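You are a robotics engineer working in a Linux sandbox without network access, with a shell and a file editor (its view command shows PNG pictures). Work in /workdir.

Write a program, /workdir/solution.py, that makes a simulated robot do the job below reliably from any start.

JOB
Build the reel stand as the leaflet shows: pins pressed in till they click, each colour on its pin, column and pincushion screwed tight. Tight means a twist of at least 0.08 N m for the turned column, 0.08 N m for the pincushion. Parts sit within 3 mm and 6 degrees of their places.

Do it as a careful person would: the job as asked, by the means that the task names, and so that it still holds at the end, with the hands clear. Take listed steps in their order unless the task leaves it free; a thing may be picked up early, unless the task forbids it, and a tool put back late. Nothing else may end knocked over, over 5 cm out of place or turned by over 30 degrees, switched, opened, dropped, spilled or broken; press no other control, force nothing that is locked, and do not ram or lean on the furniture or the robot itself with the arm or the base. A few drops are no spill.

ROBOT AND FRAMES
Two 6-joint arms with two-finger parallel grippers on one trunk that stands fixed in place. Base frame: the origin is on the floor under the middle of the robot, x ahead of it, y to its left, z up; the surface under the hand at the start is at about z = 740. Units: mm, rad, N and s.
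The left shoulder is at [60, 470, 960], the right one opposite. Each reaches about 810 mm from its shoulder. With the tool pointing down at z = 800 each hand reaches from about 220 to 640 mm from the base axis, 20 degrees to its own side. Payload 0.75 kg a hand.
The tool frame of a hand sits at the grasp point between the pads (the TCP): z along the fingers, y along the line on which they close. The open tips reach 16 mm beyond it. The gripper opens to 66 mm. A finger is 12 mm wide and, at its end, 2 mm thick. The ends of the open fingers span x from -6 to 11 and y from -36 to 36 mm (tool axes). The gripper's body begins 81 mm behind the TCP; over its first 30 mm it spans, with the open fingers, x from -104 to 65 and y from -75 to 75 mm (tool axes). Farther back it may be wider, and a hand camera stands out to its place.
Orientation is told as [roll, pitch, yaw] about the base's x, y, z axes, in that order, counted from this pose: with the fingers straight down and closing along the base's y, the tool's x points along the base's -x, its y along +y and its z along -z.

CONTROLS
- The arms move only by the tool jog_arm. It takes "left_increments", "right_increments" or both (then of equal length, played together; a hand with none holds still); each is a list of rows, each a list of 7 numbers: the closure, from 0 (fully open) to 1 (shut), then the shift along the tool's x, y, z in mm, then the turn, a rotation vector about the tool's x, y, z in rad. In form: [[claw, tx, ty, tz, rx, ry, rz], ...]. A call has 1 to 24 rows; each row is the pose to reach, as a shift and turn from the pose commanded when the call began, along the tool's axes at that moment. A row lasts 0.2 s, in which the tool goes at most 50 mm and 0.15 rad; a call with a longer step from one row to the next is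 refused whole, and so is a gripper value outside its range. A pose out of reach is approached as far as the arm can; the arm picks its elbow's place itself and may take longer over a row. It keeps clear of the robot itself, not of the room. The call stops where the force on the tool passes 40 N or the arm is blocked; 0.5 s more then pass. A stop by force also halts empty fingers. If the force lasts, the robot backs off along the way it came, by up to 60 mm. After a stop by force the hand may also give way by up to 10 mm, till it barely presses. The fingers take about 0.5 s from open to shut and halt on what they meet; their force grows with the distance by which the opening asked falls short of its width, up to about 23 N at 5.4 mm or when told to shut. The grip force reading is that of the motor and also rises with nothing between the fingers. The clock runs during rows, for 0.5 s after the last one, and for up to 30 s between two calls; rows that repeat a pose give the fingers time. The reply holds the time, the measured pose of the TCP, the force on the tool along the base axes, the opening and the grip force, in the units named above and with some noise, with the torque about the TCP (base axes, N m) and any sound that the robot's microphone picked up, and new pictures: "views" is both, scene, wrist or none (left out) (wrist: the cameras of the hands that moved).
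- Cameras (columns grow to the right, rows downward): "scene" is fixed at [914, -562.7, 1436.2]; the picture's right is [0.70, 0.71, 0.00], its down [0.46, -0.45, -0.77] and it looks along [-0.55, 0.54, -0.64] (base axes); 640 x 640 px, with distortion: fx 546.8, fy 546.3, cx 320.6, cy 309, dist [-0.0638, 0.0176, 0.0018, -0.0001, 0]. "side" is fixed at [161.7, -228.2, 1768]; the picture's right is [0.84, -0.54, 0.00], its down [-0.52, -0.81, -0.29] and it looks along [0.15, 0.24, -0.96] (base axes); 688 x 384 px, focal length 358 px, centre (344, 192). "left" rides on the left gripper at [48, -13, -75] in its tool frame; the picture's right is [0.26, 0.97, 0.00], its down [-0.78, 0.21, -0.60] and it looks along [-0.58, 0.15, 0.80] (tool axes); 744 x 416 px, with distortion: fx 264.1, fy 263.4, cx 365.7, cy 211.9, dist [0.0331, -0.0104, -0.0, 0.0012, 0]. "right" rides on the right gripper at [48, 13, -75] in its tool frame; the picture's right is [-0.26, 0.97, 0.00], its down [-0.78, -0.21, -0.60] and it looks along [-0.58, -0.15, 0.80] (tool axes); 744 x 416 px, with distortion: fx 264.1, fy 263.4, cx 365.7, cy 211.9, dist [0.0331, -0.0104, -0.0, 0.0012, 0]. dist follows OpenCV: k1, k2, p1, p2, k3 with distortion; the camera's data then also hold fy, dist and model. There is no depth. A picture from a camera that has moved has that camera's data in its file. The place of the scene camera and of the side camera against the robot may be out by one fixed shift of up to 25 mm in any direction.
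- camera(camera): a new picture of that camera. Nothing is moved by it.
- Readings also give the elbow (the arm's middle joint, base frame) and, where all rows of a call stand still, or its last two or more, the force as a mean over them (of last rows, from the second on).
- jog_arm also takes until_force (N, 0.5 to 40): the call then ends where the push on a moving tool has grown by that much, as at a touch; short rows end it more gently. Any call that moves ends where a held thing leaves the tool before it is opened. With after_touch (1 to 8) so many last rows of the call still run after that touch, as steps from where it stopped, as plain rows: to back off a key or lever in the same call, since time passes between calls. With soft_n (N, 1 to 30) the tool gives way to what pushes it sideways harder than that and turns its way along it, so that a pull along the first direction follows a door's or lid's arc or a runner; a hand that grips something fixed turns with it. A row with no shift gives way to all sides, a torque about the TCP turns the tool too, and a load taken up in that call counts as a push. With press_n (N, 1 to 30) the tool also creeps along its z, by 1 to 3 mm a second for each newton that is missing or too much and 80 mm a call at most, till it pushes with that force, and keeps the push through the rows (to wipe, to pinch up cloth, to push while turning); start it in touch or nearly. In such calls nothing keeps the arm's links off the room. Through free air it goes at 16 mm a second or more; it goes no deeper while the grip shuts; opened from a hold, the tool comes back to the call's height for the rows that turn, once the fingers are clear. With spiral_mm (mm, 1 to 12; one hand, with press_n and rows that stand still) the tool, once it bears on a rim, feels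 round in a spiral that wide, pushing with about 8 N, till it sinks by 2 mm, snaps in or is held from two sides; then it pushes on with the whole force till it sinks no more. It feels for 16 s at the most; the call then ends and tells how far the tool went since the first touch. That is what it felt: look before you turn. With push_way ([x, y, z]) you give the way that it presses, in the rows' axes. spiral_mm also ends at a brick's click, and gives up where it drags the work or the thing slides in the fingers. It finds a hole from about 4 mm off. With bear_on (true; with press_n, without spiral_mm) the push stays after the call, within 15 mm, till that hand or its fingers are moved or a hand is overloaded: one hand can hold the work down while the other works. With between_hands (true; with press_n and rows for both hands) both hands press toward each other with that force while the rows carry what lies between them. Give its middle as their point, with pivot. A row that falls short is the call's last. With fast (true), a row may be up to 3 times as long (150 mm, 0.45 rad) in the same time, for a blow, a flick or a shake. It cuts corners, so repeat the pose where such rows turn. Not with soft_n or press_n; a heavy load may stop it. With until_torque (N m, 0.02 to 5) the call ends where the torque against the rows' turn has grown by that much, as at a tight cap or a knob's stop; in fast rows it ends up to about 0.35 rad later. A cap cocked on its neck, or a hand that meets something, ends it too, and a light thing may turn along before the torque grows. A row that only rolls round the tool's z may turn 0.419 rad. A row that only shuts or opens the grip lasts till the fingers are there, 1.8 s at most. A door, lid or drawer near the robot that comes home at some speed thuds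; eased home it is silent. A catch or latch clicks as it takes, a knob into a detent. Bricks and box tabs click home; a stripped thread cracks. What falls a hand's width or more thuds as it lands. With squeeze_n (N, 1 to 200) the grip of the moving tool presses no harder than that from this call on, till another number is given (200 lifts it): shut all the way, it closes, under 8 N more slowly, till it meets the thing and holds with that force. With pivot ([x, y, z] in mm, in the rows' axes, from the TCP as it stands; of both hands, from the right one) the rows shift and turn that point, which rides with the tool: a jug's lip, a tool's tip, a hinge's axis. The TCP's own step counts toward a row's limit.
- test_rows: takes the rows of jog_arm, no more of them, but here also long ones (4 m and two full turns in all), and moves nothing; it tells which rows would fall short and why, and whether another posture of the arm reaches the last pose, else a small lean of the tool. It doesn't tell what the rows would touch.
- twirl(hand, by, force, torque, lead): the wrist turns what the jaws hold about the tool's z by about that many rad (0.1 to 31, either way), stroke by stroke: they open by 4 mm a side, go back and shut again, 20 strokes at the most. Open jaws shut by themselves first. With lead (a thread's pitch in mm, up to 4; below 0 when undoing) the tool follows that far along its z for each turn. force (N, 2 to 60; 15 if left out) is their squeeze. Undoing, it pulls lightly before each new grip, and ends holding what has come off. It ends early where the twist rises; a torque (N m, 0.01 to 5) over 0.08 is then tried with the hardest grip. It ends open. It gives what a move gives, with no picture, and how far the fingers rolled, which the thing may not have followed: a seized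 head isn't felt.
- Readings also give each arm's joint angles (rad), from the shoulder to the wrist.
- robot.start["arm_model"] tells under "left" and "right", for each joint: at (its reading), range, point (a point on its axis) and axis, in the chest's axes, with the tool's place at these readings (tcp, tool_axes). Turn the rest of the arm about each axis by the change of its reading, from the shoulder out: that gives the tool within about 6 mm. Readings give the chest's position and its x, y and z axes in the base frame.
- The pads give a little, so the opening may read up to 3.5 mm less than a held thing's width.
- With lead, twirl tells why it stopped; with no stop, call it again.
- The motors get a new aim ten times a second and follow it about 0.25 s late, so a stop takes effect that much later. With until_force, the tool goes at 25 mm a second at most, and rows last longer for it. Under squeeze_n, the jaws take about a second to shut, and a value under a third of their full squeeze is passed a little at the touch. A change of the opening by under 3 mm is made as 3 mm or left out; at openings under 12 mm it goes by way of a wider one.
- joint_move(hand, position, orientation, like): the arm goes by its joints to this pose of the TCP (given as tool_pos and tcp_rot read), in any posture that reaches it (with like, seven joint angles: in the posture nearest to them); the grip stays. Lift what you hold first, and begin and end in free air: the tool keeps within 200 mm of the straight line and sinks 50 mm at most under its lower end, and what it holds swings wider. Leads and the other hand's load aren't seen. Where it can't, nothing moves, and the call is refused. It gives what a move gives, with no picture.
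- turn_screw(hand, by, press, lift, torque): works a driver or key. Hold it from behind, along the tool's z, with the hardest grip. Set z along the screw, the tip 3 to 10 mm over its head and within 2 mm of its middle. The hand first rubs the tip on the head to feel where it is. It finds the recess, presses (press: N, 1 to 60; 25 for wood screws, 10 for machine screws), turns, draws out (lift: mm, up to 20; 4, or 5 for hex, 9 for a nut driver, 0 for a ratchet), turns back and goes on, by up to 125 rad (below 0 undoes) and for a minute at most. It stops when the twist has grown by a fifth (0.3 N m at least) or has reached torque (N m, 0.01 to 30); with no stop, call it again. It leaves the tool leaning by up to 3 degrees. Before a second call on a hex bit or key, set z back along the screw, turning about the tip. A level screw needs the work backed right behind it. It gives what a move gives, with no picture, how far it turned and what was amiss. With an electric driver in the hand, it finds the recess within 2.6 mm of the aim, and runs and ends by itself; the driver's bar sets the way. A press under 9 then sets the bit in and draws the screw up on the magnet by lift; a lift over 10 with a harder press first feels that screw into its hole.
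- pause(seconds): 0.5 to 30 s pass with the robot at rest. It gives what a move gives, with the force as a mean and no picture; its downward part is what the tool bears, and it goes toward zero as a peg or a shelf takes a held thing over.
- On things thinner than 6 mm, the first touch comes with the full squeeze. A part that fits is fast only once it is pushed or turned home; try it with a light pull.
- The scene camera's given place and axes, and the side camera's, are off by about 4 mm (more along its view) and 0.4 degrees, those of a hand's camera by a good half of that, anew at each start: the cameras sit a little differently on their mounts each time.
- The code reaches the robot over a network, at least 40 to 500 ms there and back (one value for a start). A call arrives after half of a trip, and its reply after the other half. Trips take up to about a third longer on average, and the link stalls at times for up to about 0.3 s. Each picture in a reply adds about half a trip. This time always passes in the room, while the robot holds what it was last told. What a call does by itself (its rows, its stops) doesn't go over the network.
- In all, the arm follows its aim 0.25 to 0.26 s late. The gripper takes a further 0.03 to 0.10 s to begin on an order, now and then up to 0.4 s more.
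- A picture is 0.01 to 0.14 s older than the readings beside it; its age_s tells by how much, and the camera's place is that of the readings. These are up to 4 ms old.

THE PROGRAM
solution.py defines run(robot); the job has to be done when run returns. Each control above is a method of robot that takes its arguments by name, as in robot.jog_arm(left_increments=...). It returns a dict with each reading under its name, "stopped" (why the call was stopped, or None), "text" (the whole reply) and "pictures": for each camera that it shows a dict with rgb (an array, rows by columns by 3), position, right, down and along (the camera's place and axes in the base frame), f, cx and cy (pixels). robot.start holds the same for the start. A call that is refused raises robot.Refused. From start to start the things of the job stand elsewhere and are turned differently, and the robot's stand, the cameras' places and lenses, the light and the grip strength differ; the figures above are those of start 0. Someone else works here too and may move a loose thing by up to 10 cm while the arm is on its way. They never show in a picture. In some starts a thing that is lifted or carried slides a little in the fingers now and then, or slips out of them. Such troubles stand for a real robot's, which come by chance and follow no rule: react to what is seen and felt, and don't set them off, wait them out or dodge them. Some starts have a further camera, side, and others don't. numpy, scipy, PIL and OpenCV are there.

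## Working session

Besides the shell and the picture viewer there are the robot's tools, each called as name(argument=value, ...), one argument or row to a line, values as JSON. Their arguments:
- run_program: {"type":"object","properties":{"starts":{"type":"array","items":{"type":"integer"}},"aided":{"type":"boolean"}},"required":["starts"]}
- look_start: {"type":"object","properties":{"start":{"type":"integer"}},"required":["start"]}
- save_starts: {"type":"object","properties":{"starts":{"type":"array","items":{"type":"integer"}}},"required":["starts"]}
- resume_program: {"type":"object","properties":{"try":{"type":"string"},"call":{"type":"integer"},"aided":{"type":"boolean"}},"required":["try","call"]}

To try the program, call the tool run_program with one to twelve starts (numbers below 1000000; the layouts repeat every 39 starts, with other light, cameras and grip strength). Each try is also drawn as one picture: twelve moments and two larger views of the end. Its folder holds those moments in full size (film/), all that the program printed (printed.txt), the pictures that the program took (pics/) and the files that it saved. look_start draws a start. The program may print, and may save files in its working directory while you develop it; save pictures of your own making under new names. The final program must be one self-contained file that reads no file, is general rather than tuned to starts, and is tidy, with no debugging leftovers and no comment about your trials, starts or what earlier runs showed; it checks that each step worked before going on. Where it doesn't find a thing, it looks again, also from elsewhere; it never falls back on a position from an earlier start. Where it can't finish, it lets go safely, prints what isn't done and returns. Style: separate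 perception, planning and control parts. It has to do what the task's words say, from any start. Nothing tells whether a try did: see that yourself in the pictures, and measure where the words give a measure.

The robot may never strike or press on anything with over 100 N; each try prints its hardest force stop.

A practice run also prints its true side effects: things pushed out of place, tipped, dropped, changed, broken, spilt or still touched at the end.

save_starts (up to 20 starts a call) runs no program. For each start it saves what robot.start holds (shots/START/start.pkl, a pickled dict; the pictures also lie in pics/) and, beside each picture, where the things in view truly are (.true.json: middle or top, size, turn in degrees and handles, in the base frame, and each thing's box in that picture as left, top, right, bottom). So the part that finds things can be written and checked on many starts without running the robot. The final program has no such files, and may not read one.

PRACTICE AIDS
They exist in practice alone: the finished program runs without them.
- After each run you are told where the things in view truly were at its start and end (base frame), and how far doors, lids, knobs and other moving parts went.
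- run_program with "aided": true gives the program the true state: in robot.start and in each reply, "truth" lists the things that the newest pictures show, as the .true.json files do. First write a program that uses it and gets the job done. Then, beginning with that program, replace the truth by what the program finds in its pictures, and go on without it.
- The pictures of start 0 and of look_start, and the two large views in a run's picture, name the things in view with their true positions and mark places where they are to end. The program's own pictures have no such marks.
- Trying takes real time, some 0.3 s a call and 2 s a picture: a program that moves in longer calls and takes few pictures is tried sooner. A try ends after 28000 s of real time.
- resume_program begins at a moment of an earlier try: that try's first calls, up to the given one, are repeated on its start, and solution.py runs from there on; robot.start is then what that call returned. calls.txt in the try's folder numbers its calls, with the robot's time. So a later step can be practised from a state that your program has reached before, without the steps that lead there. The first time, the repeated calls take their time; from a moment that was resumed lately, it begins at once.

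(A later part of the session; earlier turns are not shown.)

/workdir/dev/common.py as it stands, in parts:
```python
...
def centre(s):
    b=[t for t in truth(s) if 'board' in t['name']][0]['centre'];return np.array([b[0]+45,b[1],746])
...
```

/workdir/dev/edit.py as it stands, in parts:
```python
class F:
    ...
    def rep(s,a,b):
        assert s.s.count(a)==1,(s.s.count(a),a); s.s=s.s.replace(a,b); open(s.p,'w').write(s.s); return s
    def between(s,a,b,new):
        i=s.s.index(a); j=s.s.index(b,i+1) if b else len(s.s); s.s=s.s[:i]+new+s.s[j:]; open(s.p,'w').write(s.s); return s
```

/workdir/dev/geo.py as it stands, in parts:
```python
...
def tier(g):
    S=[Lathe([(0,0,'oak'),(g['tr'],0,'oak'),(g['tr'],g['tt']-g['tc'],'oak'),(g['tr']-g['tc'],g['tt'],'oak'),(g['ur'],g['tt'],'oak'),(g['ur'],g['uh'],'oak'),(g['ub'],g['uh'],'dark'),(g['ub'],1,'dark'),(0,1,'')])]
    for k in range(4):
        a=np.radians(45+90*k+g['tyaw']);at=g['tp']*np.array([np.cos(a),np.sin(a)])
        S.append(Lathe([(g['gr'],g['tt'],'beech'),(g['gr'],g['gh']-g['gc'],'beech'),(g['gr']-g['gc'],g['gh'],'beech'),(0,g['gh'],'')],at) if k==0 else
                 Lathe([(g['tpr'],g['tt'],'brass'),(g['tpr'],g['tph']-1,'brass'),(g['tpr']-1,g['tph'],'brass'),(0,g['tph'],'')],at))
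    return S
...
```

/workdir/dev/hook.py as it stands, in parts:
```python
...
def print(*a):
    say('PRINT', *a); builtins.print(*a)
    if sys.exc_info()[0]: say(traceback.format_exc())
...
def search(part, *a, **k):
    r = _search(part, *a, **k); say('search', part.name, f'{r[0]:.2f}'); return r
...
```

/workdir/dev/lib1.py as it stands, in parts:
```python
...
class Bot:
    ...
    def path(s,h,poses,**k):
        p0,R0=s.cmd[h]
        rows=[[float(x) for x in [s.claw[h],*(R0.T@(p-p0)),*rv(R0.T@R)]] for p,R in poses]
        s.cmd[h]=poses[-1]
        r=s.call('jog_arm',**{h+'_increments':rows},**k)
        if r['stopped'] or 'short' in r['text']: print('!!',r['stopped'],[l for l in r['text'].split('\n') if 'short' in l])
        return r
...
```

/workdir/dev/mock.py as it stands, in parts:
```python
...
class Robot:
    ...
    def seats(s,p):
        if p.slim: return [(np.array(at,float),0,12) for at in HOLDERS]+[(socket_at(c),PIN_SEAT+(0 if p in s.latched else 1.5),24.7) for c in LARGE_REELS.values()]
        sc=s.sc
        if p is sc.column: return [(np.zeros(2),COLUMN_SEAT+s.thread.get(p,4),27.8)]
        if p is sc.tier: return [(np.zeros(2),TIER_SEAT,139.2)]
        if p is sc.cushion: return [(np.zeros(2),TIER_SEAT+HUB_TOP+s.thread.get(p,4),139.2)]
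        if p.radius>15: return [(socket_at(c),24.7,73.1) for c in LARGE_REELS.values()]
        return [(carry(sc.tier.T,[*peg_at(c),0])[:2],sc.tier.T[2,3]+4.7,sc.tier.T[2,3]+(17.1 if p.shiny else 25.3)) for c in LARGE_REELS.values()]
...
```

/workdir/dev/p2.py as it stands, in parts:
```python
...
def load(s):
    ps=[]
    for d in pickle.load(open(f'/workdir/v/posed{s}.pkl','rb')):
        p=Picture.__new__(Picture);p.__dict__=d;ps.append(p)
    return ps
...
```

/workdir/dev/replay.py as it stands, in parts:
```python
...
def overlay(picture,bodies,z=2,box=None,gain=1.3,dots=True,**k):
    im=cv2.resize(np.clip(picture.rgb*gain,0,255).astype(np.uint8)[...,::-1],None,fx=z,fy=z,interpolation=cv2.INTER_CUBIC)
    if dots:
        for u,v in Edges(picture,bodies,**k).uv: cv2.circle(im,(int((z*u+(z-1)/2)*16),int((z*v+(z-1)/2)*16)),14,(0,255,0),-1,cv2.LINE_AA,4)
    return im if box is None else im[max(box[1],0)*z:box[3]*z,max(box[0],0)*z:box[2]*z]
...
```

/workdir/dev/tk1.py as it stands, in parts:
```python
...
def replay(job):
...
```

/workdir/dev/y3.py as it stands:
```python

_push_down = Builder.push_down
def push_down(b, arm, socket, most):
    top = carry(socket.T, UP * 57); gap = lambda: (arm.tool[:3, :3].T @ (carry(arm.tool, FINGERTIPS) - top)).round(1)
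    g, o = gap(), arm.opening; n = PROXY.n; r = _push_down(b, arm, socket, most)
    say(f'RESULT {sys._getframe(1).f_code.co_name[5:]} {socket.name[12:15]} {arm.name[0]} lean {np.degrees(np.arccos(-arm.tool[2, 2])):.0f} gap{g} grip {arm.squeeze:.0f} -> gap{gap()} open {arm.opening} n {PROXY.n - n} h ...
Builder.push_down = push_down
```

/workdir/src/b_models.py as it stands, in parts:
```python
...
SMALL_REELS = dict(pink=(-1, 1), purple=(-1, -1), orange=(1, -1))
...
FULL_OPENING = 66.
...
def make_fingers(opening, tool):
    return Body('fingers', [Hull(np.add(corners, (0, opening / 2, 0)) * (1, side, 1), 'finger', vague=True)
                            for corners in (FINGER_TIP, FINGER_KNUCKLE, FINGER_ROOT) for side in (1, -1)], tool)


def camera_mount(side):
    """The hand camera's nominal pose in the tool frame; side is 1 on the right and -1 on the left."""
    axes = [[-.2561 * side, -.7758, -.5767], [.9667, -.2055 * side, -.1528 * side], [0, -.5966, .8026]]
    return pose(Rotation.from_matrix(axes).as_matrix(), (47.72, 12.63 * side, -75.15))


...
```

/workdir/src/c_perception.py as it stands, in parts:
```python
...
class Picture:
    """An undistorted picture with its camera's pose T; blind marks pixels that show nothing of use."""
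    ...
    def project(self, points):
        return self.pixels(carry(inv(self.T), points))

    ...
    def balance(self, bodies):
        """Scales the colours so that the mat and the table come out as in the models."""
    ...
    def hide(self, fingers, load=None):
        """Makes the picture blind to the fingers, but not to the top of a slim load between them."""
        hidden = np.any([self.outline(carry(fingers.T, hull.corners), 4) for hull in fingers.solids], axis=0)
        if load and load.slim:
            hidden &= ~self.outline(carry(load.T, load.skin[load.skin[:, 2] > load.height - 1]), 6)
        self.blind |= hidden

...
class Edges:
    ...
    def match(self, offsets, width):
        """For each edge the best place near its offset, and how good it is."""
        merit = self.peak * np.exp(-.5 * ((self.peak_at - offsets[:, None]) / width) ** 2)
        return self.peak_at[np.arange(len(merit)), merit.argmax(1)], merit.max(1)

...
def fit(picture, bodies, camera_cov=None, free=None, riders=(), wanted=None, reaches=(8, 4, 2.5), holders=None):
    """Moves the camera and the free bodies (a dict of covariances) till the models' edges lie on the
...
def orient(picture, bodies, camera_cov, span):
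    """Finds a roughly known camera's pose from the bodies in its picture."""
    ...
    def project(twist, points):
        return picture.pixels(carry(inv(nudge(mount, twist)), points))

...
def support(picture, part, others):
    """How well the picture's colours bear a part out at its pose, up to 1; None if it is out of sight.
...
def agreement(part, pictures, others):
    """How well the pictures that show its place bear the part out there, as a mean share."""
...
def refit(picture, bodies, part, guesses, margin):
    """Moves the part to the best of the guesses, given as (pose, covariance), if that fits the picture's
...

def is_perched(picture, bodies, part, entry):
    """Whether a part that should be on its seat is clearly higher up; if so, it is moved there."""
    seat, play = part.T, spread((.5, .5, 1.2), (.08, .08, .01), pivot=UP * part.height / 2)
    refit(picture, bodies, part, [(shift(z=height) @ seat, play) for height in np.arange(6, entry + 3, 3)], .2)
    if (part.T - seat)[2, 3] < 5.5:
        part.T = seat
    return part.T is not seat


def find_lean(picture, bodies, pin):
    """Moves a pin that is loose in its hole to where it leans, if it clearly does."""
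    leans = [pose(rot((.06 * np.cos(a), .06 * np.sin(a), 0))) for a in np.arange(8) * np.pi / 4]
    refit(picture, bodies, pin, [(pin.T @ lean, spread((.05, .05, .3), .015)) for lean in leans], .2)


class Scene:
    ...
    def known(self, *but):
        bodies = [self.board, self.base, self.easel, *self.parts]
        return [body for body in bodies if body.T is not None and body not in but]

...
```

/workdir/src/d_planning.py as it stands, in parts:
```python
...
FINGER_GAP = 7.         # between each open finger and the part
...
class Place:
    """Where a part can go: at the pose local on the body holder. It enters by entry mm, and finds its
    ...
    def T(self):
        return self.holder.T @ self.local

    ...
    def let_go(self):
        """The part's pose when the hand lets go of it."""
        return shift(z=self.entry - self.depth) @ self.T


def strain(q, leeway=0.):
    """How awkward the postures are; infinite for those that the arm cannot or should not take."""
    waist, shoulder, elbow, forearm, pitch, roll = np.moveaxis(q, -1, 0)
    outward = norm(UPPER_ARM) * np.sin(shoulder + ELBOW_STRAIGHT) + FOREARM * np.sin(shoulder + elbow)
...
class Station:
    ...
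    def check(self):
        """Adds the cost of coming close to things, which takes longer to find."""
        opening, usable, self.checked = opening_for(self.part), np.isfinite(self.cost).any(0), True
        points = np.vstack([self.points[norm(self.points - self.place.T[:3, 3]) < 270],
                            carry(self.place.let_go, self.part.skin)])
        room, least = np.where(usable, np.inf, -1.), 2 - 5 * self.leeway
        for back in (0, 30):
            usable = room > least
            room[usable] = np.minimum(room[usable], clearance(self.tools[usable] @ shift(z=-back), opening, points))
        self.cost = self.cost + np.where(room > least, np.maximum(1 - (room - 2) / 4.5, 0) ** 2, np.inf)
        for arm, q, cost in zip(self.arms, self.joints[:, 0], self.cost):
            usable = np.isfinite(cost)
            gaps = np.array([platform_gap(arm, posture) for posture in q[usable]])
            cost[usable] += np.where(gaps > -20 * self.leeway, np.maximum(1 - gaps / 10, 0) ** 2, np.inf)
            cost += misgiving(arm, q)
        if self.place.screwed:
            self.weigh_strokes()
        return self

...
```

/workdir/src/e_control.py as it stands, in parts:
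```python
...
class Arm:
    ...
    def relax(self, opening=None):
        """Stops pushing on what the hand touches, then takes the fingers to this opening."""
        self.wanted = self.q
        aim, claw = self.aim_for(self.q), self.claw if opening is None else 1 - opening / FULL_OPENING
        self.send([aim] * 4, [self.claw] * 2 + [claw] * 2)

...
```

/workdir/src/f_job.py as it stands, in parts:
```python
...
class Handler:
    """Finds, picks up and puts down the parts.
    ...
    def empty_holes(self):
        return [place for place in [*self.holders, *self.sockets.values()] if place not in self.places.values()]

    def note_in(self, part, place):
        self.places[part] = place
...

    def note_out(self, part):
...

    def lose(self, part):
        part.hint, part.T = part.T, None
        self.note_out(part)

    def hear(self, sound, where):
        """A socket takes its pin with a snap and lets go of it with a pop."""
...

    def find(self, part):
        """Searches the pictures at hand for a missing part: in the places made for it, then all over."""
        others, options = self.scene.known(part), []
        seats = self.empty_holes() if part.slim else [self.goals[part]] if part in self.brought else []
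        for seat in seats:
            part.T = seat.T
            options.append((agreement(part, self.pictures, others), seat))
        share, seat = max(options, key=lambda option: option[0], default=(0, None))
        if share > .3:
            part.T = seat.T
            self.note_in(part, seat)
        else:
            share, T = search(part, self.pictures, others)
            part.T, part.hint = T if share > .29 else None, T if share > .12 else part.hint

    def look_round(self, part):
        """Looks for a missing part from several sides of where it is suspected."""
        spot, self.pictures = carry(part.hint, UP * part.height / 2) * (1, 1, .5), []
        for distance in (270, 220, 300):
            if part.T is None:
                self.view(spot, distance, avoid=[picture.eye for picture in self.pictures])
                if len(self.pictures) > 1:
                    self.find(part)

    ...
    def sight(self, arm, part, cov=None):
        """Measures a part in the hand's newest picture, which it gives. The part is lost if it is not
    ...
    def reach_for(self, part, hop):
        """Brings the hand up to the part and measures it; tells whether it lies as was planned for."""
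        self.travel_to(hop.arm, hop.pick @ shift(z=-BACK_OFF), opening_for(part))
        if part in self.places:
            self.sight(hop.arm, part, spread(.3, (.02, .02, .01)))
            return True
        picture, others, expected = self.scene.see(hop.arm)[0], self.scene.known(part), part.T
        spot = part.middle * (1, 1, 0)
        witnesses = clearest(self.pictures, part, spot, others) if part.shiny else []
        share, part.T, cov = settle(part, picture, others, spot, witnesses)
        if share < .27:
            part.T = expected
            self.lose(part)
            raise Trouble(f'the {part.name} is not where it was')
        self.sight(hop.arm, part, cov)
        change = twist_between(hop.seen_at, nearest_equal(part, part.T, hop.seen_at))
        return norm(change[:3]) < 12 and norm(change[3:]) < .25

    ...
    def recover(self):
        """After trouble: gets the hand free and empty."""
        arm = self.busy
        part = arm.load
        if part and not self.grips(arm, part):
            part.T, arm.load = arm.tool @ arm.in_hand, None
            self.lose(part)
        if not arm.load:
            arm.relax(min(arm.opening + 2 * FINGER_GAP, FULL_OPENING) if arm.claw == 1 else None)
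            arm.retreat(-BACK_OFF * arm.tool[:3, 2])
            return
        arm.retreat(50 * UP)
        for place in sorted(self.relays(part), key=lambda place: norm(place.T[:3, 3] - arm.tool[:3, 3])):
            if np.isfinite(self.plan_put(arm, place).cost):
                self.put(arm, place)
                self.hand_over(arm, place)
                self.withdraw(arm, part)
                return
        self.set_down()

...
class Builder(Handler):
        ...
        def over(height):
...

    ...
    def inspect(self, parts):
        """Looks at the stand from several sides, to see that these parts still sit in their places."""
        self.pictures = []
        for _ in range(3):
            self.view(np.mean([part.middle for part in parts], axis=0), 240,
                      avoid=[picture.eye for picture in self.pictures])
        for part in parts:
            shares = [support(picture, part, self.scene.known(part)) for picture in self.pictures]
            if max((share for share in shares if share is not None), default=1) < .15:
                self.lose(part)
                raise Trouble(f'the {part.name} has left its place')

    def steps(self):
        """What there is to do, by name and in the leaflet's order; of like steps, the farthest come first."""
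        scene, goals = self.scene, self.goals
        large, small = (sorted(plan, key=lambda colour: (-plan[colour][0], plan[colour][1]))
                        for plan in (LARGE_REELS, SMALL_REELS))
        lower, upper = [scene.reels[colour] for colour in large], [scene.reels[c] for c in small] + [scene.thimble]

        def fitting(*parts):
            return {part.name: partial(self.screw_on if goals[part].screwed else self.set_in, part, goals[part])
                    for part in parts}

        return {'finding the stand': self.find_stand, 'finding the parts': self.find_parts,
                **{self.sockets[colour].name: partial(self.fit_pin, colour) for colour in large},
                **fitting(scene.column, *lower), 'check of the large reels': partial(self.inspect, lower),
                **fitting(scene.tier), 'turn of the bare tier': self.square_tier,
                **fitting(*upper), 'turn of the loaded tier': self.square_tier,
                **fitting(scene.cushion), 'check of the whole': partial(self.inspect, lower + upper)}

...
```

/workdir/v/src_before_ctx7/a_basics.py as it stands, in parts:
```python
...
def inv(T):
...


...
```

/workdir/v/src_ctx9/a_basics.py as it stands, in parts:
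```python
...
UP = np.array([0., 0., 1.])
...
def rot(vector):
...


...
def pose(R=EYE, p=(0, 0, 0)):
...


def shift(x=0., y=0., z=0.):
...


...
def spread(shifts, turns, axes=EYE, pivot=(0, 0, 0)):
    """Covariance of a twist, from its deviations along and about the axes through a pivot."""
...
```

```bash
cd /workdir && python - <<'P'
exec(open('dev/edit.py').read())
F('d_planning.py').rep("2 - 5 * self.leeway","2 - 30 * self.leeway ** 2")
f=F('f_job.py')
f.rep("""        if share < .27:
            part.T = expected""","""        if share < (.12 if part.slim else .27):
            part.T = expected""")
P
grep -n 'settle pin' runs/*/dev.log | cut -c1-80 | head -40; ls runs/023_start306 runs/023_start306/pics | head -20; cat runs/023_start306/printed.txt; cat dev/common.py | head -40
```

```text
runs/017_start47/dev.log:262:settle pink reel 0.77
runs/017_start47/dev.log:473:settle pincushion 0.44
runs/017_start56/dev.log:391:settle pink reel 0.74
runs/017_start56/dev.log:520:settle pincushion 0.53
runs/017_start65/dev.log:198:settle pink reel 0.54
runs/017_start65/dev.log:316:settle pincushion 0.39
runs/019_start120/dev.log:312:settle pink reel 0.78
runs/019_start120/dev.log:469:settle pincushion 0.40
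runs/019_start134/dev.log:283:settle pink reel 0.74
runs/019_start134/dev.log:375:settle pincushion 0.55
runs/019_start137/dev.log:293:settle pink reel 0.77
runs/019_start137/dev.log:362:settle pincushion 0.64
runs/019_start143/dev.log:296:settle pink reel 0.66
runs/019_start143/dev.log:415:settle pincushion 0.41
runs/019_start46/dev.log:245:settle pink reel 0.78
runs/019_start46/dev.log:320:settle pincushion 0.50
runs/019_start77/dev.log:284:settle pink reel 0.81
runs/021_start198/dev.log:773:settle pink reel 0.78
runs/021_start198/dev.log:835:settle pincushion 0.41
runs/021_start199/dev.log:777:settle pink reel 0.80
runs/021_start199/dev.log:845:settle pincushion 0.50
runs/021_start200/dev.log:801:settle pink reel 0.63
runs/021_start200/dev.log:886:settle pincushion 0.46
runs/021_start202/dev.log:629:settle pink reel 0.79
runs/021_start202/dev.log:711:settle pincushion 0.49
runs/021_start203/dev.log:610:settle pink reel 0.77
runs/021_start203/dev.log:673:settle pincushion 0.45
runs/021_start207/dev.log:688:settle pink reel 0.79
runs/021_start207/dev.log:776:settle pincushion 0.41
runs/021_start212/dev.log:783:settle pink reel 0.74
runs/021_start212/dev.log:880:settle pincushion -0.43
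runs/021_start212/dev.log:907:settle pincushion 0.54
runs/021_start215/dev.log:699:settle pink reel 0.77
runs/021_start215/dev.log:767:settle pincushion 0.60
runs/021_start216/dev.log:644:settle pink reel 0.78
runs/021_start216/dev.log:703:settle pincushion 0.63
runs/021_start221/dev.log:741:settle pink reel 0.66
runs/021_start221/dev.log:807:settle pincushion 0.39
runs/021_start233/dev.log:701:settle pink reel 0.80
runs/021_start233/dev.log:801:settle pincushion 0.47
runs/023_start306:
calls.txt
film
film.png
pics
printed.txt
solution.py

runs/023_start306/pics:
000_left.json
000_left.png
000_right.json
000_right.png
000_scene.json
000_scene.png
000_side.json
000_side.png
001_scene.json
001_scene.png
004_scene.json
yellow reel: the yellow reel is not where it was
pink reel: the pink reel is not where it was
pink reel: the pink reel is nowhere to be seen
The reel stand is built.
import os
os.environ['OMP_NUM_THREADS']=os.environ['OPENBLAS_NUM_THREADS']='1'
import sys,pickle,glob,json,time
sys.path.insert(0,'/workdir')
from tools_m import montage
for _f in sorted(glob.glob('/workdir/src/[a-z]_*.py')): exec(compile(open(_f).read(),_f,'exec'))
def angle_between(a,b): return float(np.arctan2(norm(np.cross(a,b)),a@b))
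def wrap(a): return (a+np.pi)%(2*np.pi)-np.pi
np.set_printoptions(precision=1,suppress=True,linewidth=170)
def truth(s):
    th={}
    for f in glob.glob(f'/workdir/shots/{s%39}/pics/*.true.json'):
        for t in json.load(open(f))['things']: th[(t['name'],tuple(t['centre']))]=t
    return list(th.values())
def centre(s):
    b=[t for t in truth(s) if 'board' in t['name']][0]['centre'];return np.array([b[0]+45,b[1],746])
RUNS=[('006_start1',1),('006_start4',4),('006_start8',8),('006_start13',13),('007_start3',3),('007_start5',5),('007_start12',12),('007_start22',22),('007_start29',29),('007_start38',38)]
def stream(path):
    out=[]
    with open(path,'rb') as f:
        while True:
            try: out.append(pickle.load(f))
            except EOFError: return out
def readq(r,h):
    side=1 if h=='right' else -1
    return inverse(pose(Rotation.from_euler('xyz',r[h+'_tcp_rot']).as_matrix()@DOWN,np.array(r[h+'_tool_pos'])-(60,-470*side,960)))
```

```bash
cd /workdir && cat dev/mont.py; ls runs/023_start306/pics | grep png | awk -F_ '$1>=595 && $1<=640' | tr '\n' ' '; python dev/mont.py v/a.png 150 30 600 400 1 3 $(for n in 607 609 611 613 617 619; do ls runs/023_start306/pics/${n}_right.png 2>/dev/null; done)
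```

```text
import sys, cv2, numpy as np
# mont.py out x0 y0 x1 y1 scale cols files...
out=sys.argv[1]; x0,y0,x1,y1=map(int,sys.argv[2:6]); s=float(sys.argv[6]); cols=int(sys.argv[7]); ims=[]
for f in sys.argv[8:]:
    im=cv2.imread(f)[y0:y1,x0:x1]; im=cv2.resize(np.clip(im*1.4,0,255).astype(np.uint8),None,fx=s,fy=s,interpolation=cv2.INTER_CUBIC)
    cv2.putText(im,f.split('/')[-1][:-4],(4,16),0,.55,(0,255,0),1); ims.append(im)
while len(ims)%cols: ims.append(0*ims[0])
cv2.imwrite(out,np.vstack([np.hstack(ims[i:i+cols]) for i in range(0,len(ims),cols)]))
595_right.png 596_right.png 599_right.png 600_right.png 601_right.png 613_right.png 617_right.png 619_right.png 621_left.png 623_scene.png 624_left.png 626_left.png 627_left.png 628_left.png 631_right.png 632_right.png 633_right.png 634_right.png 638_right.png 
```

View /workdir/v/a.png

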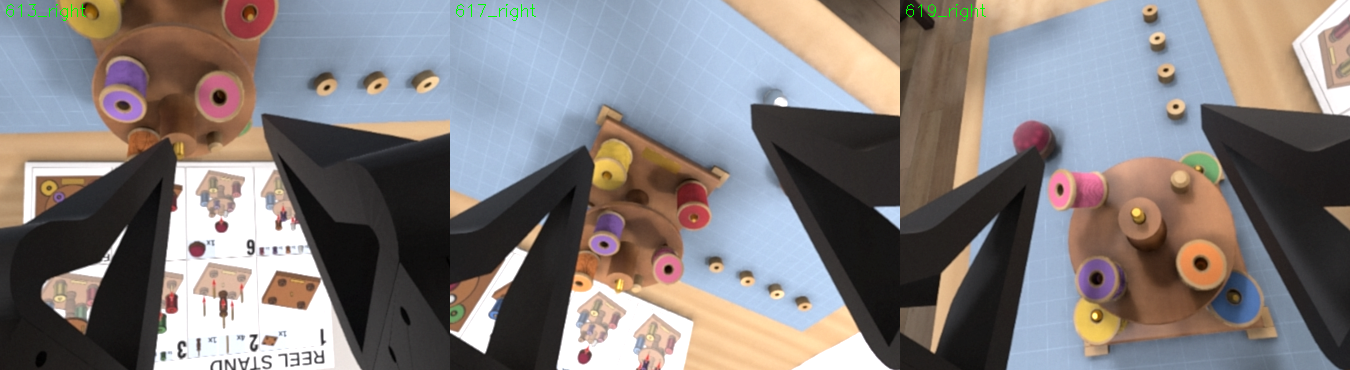

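```bash
cd /workdir && python - <<'P'
exec(open('dev/edit.py').read())
f=F('c_perception.py')
f.between("def is_perched(","def find_lean(",'''def leanings(angle):
    """Rotations by this angle toward eight sides."""
    return [pose(rot((angle * np.cos(side), angle * np.sin(side), 0))) for side in np.arange(8) * np.pi / 4]


def is_perched(picture, bodies, part, entry):
    """Whether a part that should be on its seat is clearly higher up, or askew on top of its peg; if so,
    it is moved there."""
    seat, play = part.T, spread((.5, .5, 1.2), (.08, .08, .01), pivot=UP * part.height / 2)
    guesses = [shift(z=height) @ seat for height in np.arange(6, entry + 3, 3)]
    guesses += [seat @ shift(z=entry - 1) @ lean @ shift(z=-2) for lean in leanings(.25) + leanings(.45)]
    refit(picture, bodies, part, [(T, play) for T in guesses], .2)
    if (part.T - seat)[2, 3] < 5.5:
        part.T = seat
    return part.T is not seat


''')
f.rep("""    leans = [pose(rot((.06 * np.cos(a), .06 * np.sin(a), 0))) for a in np.arange(8) * np.pi / 4]
    refit(picture, bodies, pin, [(pin.T @ lean, spread((.05, .05, .3), .015)) for lean in leans], .2)""",
"""    refit(picture, bodies, pin, [(pin.T @ lean, spread((.05, .05, .3), .015)) for lean in leanings(.06)], .2)""")
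P
cat > dev/p306.py <<'P'
exec(open('/workdir/dev/replay.py').read())
def shot(f):
    d=json.load(open(f[:-4]+'.json')); d['rgb']=cv2.imread(f)[...,::-1].copy(); return d
board=shift(*centre(306)); ims=[]
for n in ['613_right','617_right','619_right','621_left']+[os.path.basename(f)[:-4] for f in sorted(glob.glob('runs/023_start306/pics/7[89]*t.png'))]:
    h=Handler(None); sc=h.scene
    sc.tier.T=h.goals[sc.tier].T
    for p in [sc.column,*sc.reels.values()]+([sc.thimble,sc.cushion] if n>'7' else []): p.T=h.goals[p].T
    for p,s in zip(sc.pins,h.sockets.values()): p.T=s.T
    pic=Picture(shot(f'runs/023_start306/pics/{n}.png')); pic.T=inv(board)@pic.T
    side=1 if 'right' in n else -1
    fing=make_fingers(36.6 if n=='613_right' else 66,pic.T@inv(camera_mount(side))); pic.hide(fing)
    q=orient(pic,[sc.board,sc.base,sc.tier,sc.reels['red'],sc.reels['yellow']],spread(12,.05),.15); pic.balance(sc.known())
    q=fit(pic,sc.known(),spread(3,.02),{sc.tier:sc.TIER_PLAY},holders={sc.reels[c]:sc.tier for c in SMALL_REELS}).quality
    o=f'{n} q{q:.2f}'
    for c in SMALL_REELS:
        p=sc.reels[c]; T=p.T; s=support(pic,p,sc.known(p)); r=is_perched(pic,sc.known(),p,h.goals[p].entry)
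        o+=f' | {c} sup {s and round(s,2)} {r} '+(f'{(p.T-T)[:3,3]} {p.T[:3,2]*57}' if r else '')
    print(o); u=pic.project(sc.tier.middle).astype(int)
    ims.append(cv2.resize(overlay(pic,sc.known(),3,(u[0]-90,u[1]-90,u[0]+90,u[1]+90),wanted=[sc.reels['pink']]),(450,450)))
while len(ims)%4: ims.append(0*ims[0])
cv2.imwrite('v/a.png',np.vstack([np.hstack(ims[i:i+4]) for i in range(0,len(ims),4)]))
P
python dev/p306.py
```

```text
613_right q0.67 | pink sup 0.09 False  | purple sup 0.63 False  | orange sup None False 
617_right q0.75 | pink sup 0.06 False  | purple sup 0.55 False  | orange sup 0.46 False 
619_right q0.19 | pink sup 0.11 False  | purple sup 0.1 False  | orange sup -0.06 False 
621_left q0.74 | pink sup 0.12 True [-0.   1.3 17.3] [-26.4  -5.7  50.2] | purple sup None False  | orange sup 0.52 False 
781_right q0.23 | pink sup 0.14 False  | purple sup 0.42 False  | orange sup 0.48 False 
782_right q0.33 | pink sup 0.15 False  | purple sup None False  | orange sup 0.53 False 
786_right q0.30 | pink sup 0.15 False  | purple sup 0.44 False  | orange sup 0.53 False 
788_right q0.61 | pink sup 0.2 False  | purple sup None False  | orange sup 0.5 False 
789_right q0.73 | pink sup 0.05 False  | purple sup 0.51 False  | orange sup 0.51 False 
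790_right q0.75 | pink sup 0.22 True [-0.6  0.6 17.5] [-14.7 -18.1  52. ] | purple sup 0.55 False  | orange sup 0.43 False 
792_right q0.68 | pink sup 0.16 True [-1.5  1.9 15.6] [ -9.2 -22.4  51.6] | purple sup 0.55 False  | orange sup None False 
```

View /workdir/v/a.png

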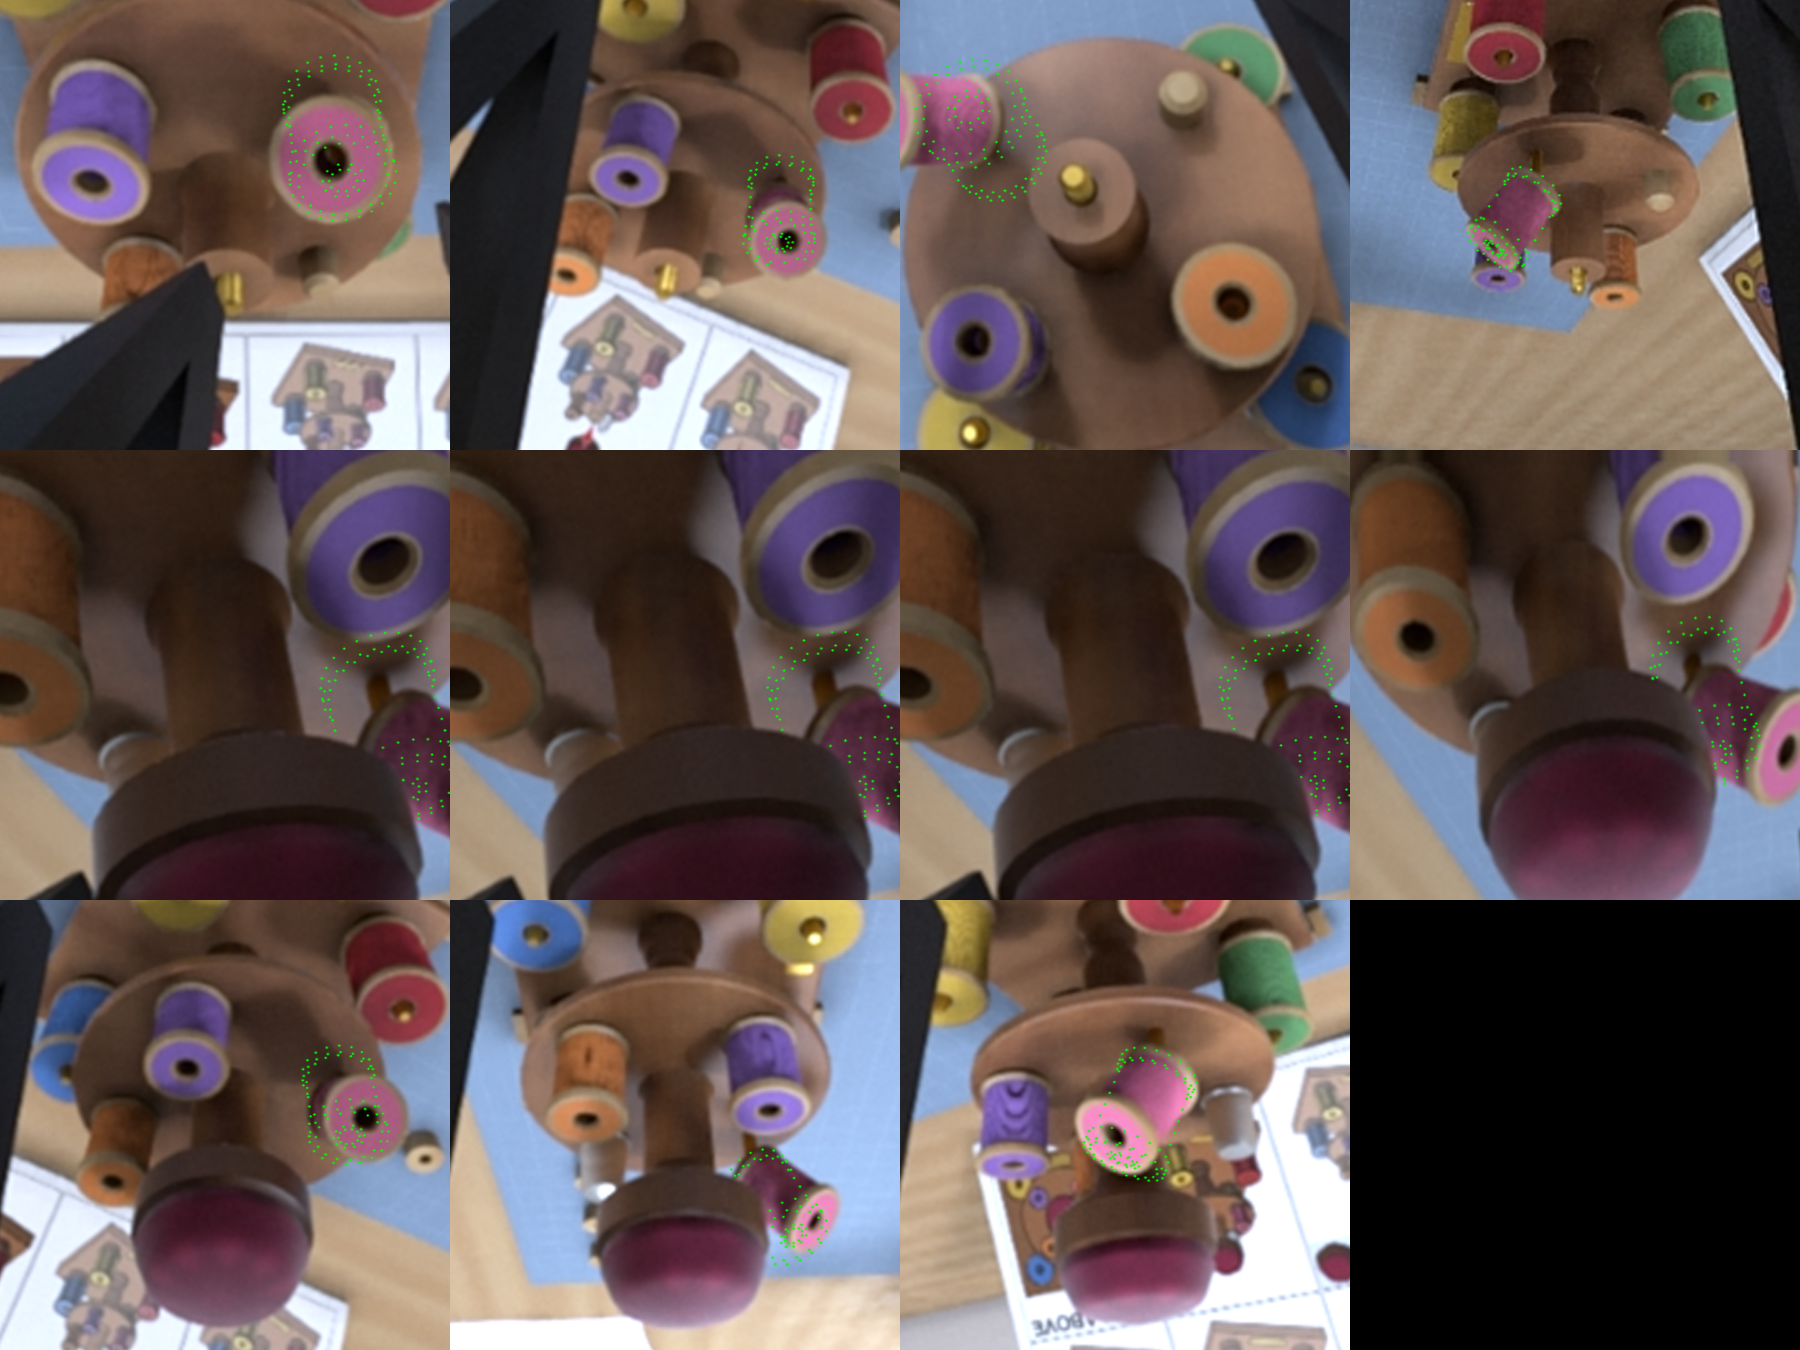

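```bash
cd /workdir && python - <<'P'
import glob,re,collections,numpy as np
out=collections.defaultdict(list)
for f in sorted(glob.glob('runs/02[12]_start*/dev.log')):
    step=None; cur=collections.defaultdict(list)
    for l in list(open(f))+['====== end t0']:
        if l.startswith('====='):
            for k,v in cur.items(): out[k].append((f.split('/')[1][-3:],v))
            cur=collections.defaultdict(list); step=l
        elif l.startswith('support') and 'check' in step:
            m=re.match(r'support (.*) (\S+)$',l.strip()); cur[m[1]].append(None if m[2]=='None' else float(m[2]))
for k,v in out.items():
    s=sorted((round(np.mean([x for x in a if x is not None]),2) if any(x is not None for x in a) else 9,r,a) for r,a in v)
    print(k,len(s),'unseen',sum(x[0]==9 for x in s),s[:4])
P
```

```text
blue reel 53 unseen 2 [(np.float64(0.3), '198', [None, None, 0.3]), (np.float64(0.33), '256', [None, None, 0.33]), (np.float64(0.34), '207', [None, None, 0.34]), (np.float64(0.42), '257', [None, 0.41, 0.44])]Traceback (most recent call last):
  File "<stdin>", line 12, in <module>
TypeError: '<' not supported between instances of 'NoneType' and 'float'
```

```bash
cd /workdir && cat > dev/sup.py <<'P'
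import glob,re,collections,numpy as np,sys
out=collections.defaultdict(list)
for f in sorted(glob.glob(f'runs/{sys.argv[1]}_start*/dev.log')):
    step=None; cur=collections.defaultdict(list)
    for l in list(open(f))+['====== end t0']:
        if l.startswith('====='):
            for k,v in cur.items(): out[k].append((f.split('/')[1][-3:],v))
            cur=collections.defaultdict(list); step=l
        elif l.startswith('support') and 'check' in step:
            m=re.match(r'support (.*) (\S+)$',l.strip()); cur[m[1]].append(None if m[2]=='None' else float(m[2]))
for k,v in out.items():
    s=sorted(((float(round(np.mean([x for x in a if x is not None]),2)) if any(x is not None for x in a) else 9,r,a) for r,a in v),key=lambda x:x[0])
    print(k,len(s),'unseen',sum(x[0]==9 for x in s),s[:4])
P
python dev/sup.py '02[12]'
```

```text
blue reel 53 unseen 2 [(0.3, '198', [None, None, 0.3]), (0.33, '256', [None, None, 0.33]), (0.34, '207', [None, None, 0.34]), (0.42, '257', [None, 0.41, 0.44])]
green reel 53 unseen 3 [(0.5, '203', [None, None, 0.5]), (0.5, '216', [None, 0.56, 0.44]), (0.51, '247', [None, 0.43, 0.59]), (0.51, '268', [0.55, None, 0.47])]
yellow reel 53 unseen 0 [(0.48, '198', [0.47, None, 0.5]), (0.5, '216', [0.53, None, 0.46]), (0.51, '212', [0.55, None, 0.47]), (0.51, '252', [0.5, 0.55, 0.49])]
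red reel 53 unseen 0 [(0.35, '247', [0.33, None, 0.37]), (0.36, '215', [0.34, 0.38, None]), (0.36, '252', [0.32, None, 0.39]), (0.37, '203', [0.4, 0.37, 0.35])]
orange reel 29 unseen 0 [(0.38, '261', [0.46, 0.31, None]), (0.4, '207', [None, 0.32, 0.49]), (0.4, '266', [0.43, 0.37, None]), (0.42, '200', [0.46, 0.38, None])]
purple reel 29 unseen 0 [(0.41, '215', [0.46, 0.36, 0.4]), (0.41, '256', [0.46, 0.22, 0.55]), (0.41, '261', [0.48, 0.42, 0.32]), (0.42, '252', [0.45, 0.4, 0.4])]
pink reel 29 unseen 0 [(0.4, '215', [0.36, 0.44, None]), (0.4, '252', [0.33, None, 0.47]), (0.42, '247', [0.37, None, 0.48]), (0.43, '202', [0.37, None, 0.49])]
thimble 29 unseen 0 [(0.06, '200', [None, 0.1, 0.03]), (0.07, '200', [None, 0.09, 0.05]), (0.08, '200', [None, 0.08, 0.07]), (0.09, '200', [None, 0.1, 0.08])]
```

```bash
cd /workdir && python - <<'P'
exec(open('dev/edit.py').read())
f=F('c_perception.py')
f.between("def is_perched(","def find_lean(",'''def askew(seat, entry):
    """The poses in which a part can hang askew on top of the peg over its seat."""
    return [seat @ shift(z=entry - 1) @ lean @ shift(z=-2) for lean in leanings(.25) + leanings(.45)]


def is_perched(picture, bodies, part, entry):
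    """Whether a part that should be on its seat is clearly higher up; if so, it is moved there."""
    seat, play = part.T, spread((.5, .5, 1.2), (.08, .08, .01), pivot=UP * part.height / 2)
    guesses = [shift(z=height) @ seat for height in np.arange(6, entry + 3, 3)] + askew(seat, entry)
    refit(picture, bodies, part, [(T, play) for T in guesses], .2)
    if (part.T - seat)[2, 3] < 5.5:
        part.T = seat
    return part.T is not seat


''')
P
cat > dev/p306b.py <<'P'
exec(open('/workdir/dev/replay.py').read())
def shot(f):
    d=json.load(open(f[:-4]+'.json')); d['rgb']=cv2.imread(f)[...,::-1].copy(); return d
board=shift(*centre(306)); np.set_printoptions(precision=2)
for names in (['613_right','617_right','621_left'],['617_right','621_left'],['789_right','790_right','792_right'],['624_left','626_left','627_left','628_left','631_right','632_right','633_right','634_right']):
    h=Handler(None); sc=h.scene
    sc.tier.T=h.goals[sc.tier].T
    for p in [sc.column,*sc.reels.values()]+([sc.thimble,sc.cushion] if names[0]>'7' else []): p.T=h.goals[p].T
    for p,s in zip(sc.pins,h.sockets.values()): p.T=s.T
    pics=[]
    for n in names:
        pic=Picture(shot(f'runs/023_start306/pics/{n}.png')); pic.T=inv(board)@pic.T
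        side=1 if 'right' in n else -1
        fing=make_fingers(36.6 if n=='613_right' else 66,pic.T@inv(camera_mount(side))); pic.hide(fing)
        q=orient(pic,[sc.board,sc.base,sc.tier,sc.reels['red'],sc.reels['yellow']],spread(12,.05),.15); pic.balance(sc.known())
        q=fit(pic,sc.known(),spread(3,.02)).quality
        if q>.5: pics.append(pic)
    print(names,len(pics))
    for c in SMALL_REELS:
        p=sc.reels[c]; T=p.T; o=[]; t0=time.time()
        for p.T in [T]+askew(T,h.goals[p].entry): o.append((agreement(p,pics,sc.known(p)),p.T))
        k=1+np.argmax([a for a,_ in o[1:]]); print(' ',c,round(o[0][0],2),'best askew',round(o[k][0],2),o[k][1][:3,2]*57,f'{time.time()-t0:.1f}s'); p.T=T
P
python dev/p306b.py
```

```text
['613_right', '617_right', '621_left'] 3
  pink 0.09 best askew 0.3 [-24.79   0.    51.33] 1.2s
  purple 0.41 best askew 0.11 [-14.1    0.    55.23] 1.2s
  orange 0.41 best askew 0.1 [-17.53 -17.53  51.33] 0.6s
['617_right', '621_left'] 2
  pink 0.08 best askew 0.25 [-17.53 -17.53  51.33] 0.8s
  purple 0.29 best askew 0.02 [-9.97 -9.97 55.23] 0.7s
  orange 0.41 best askew 0.1 [-17.53 -17.53  51.33] 0.5s
['789_right', '790_right', '792_right'] 3
  pink 0.13 best askew 0.17 [  0.   -24.79  51.33] 1.1s
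  purple 0.49 best askew 0.17 [  0.   -14.1   55.23] 1.3s
  orange 0.4 best askew 0.15 [-17.53  17.53  51.33] 0.8s
['624_left', '626_left', '627_left', '628_left', '631_right', '632_right', '633_right', '634_right'] 8
  pink 0.27 best askew 0.35 [-17.53 -17.53  51.33] 0.6s
  purple 0.45 best askew 0.12 [ 0.   24.79 51.33] 0.7s
  orange 0.46 best askew 0.16 [ 0.   24.79 51.33] 0.4s
```

```bash
cd /workdir && python - <<'P'
exec(open('dev/edit.py').read())
F('d_planning.py').rep('''        return shift(z=self.entry - self.depth) @ self.T
''','''        return shift(z=self.entry - self.depth) @ self.T

    def stuck_at(self, T):
        """The place of a part that has got stuck at the pose T on its way in."""
        return Place(self.holder, inv(self.holder.T) @ T, self.entry)
''')
f=F('f_job.py')
f.between("    def find(self, part):","    def look_round(",'''    def seats(self, part):
        """The places made for a missing part that it may be in by now, or stuck on."""
        if part.slim or part not in self.brought:
            return self.empty_holes() if part.slim else []
        goal = self.goals[part]
        return [goal] + [goal.stuck_at(T) for T in askew(goal.T, goal.entry) if goal.slides]

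    def find(self, part):
        """Searches the pictures at hand for a missing part: in the places made for it, then all over."""
        others, options = self.scene.known(part), []
        for seat in self.seats(part):
            part.T = seat.T
            options.append((agreement(part, self.pictures, others), seat))
        share, seat = max(options, key=lambda option: option[0], default=(0, None))
        if share > .27:
            part.T = seat.T
            self.note_in(part, seat)
        else:
            share, T = search(part, self.pictures, others)
            part.T, part.hint = T if share > .29 else None, T if share > .12 else part.hint

''')
f.rep("""            self.sight(hop.arm, part, spread(.3, (.02, .02, .01)))
""","""            self.sight(hop.arm, part, spread(.3, (.02, .02, .01)) if abs(part.T[2, 2]) > .99 else spread(1.5, .12))
""")
f.rep("""            self.note_out(part)
            self.places[part] = Place(goal.holder, inv(goal.holder.T) @ part.T, goal.entry)
""","""            self.note_in(part, goal.stuck_at(part.T))
""")
f.rep("""            shares = [support(picture, part, self.scene.known(part)) for picture in self.pictures]
            if max((share for share in shares if share is not None), default=1) < .15:
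""","""            shares = [support(picture, part, self.scene.known(part)) for picture in self.pictures]
            if np.mean([share for share in shares if share is not None] or [1]) < (.1 if part.shiny else .23):
""")
f.rep("""                **fitting(*upper), 'turn of the loaded tier': self.square_tier,
""","""                **fitting(*upper), 'check of the loaded tier': partial(self.inspect, upper),
                'turn of the loaded tier': self.square_tier,
""")
f.rep("""            arm.relax(min(arm.opening + 2 * FINGER_GAP, FULL_OPENING) if arm.claw == 1 else None)
""","""            arm.relax(min(arm.opening + 2 * FINGER_GAP, FULL_OPENING) if arm.claw > .9 else None)
""")
P
grep -n "brought" src/*.py; ./build.sh dev/hook.py dev/pinlog.py dev/y3.py; python dev/names.py; cat dev/tiny.sh dev/brief.sh; grep -n "support thimble" runs/022*/dev.log | head
```

```text
src/f_job.py:19:        self.places, self.brought, self.done = {}, set(), set()
src/f_job.py:137:        if part.slim or part not in self.brought:
src/f_job.py:320:            self.brought.add(arm.load)
2531 solution.py
unused ['START', 'copy', 'overlay', 'restore', 'run']
unused methods/attrs ['__getattr__', '__reduce__', 'first']
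unknown attrs ['BASE_PLAY', 'CELL', 'LASTING', 'LOCAL', 'TIER_PLAY', 'arc', 'arm', 'seen_at']
long lines [2372, 2381, 2390, 2392, 2393, 2400, 2401, 2402, 2405, 2408, 2418, 2420, 2429, 2431, 2436, 2440, 2441, 2453, 2459, 2467, 2478, 2510, 2516, 2522, 2530]
#!/bin/bash
for r in "$@"; do dev/brief.sh $r | sed -E 's/plan_put cost ([0-9.]+) pitch (-?[0-9]+) arc [0-9]+/P\2/g; s/ cpu[0-9]+//; s/settle [a-z ]+ (-?[0-9.]+)/s\1/g; s/sink [a-z0-9 ]+ miss\[ *-?[0-9.]+ +-?[0-9.]+ +(-?[0-9]+)[.0-9]* *\]/\1/g; s/#[0-9]+ jog_arm !!! None //g; s/pin for the //; s/ reel//; s/PRINT.*/!/; s/ t[0-9]+//; s/=* finding the [a-z]*//; s/= check of the [a-z]*//; s/turn of the //; s/= taking.*//; s/;/ /g; s/s0\.[5-9][0-9] //g' | tr '\n' ' ' | tr -s ' ' | cut -c1-1200; echo; done
#!/bin/bash
# brief.sh RUN...: the main events
for r in "$@"; do echo "## $r"; grep -E "^=====|^PRINT|>> sink|>> plan_put|!!!|SEEDED|^END|^settle|Error" /workdir/runs/$r/dev.log | sed -E 's/ [0-9.]+s$//; s/ entry.*//; s/>> //' | tr '\n' ';' | sed 's/;=====*/\n=/g'; echo; done
runs/022_start247/dev.log:843:support thimble None
runs/022_start247/dev.log:844:support thimble 0.48
runs/022_start247/dev.log:845:support thimble 0.8
runs/022_start250/dev.log:994:support thimble None
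runs/022_start250/dev.log:995:support thimble 0.6
runs/022_start250/dev.log:996:support thimble 0.63
runs/022_start252/dev.log:937:support thimble None
runs/022_start252/dev.log:938:support thimble 0.42
runs/022_start252/dev.log:939:support thimble 0.8
runs/022_start256/dev.log:858:support thimble 0.6
```

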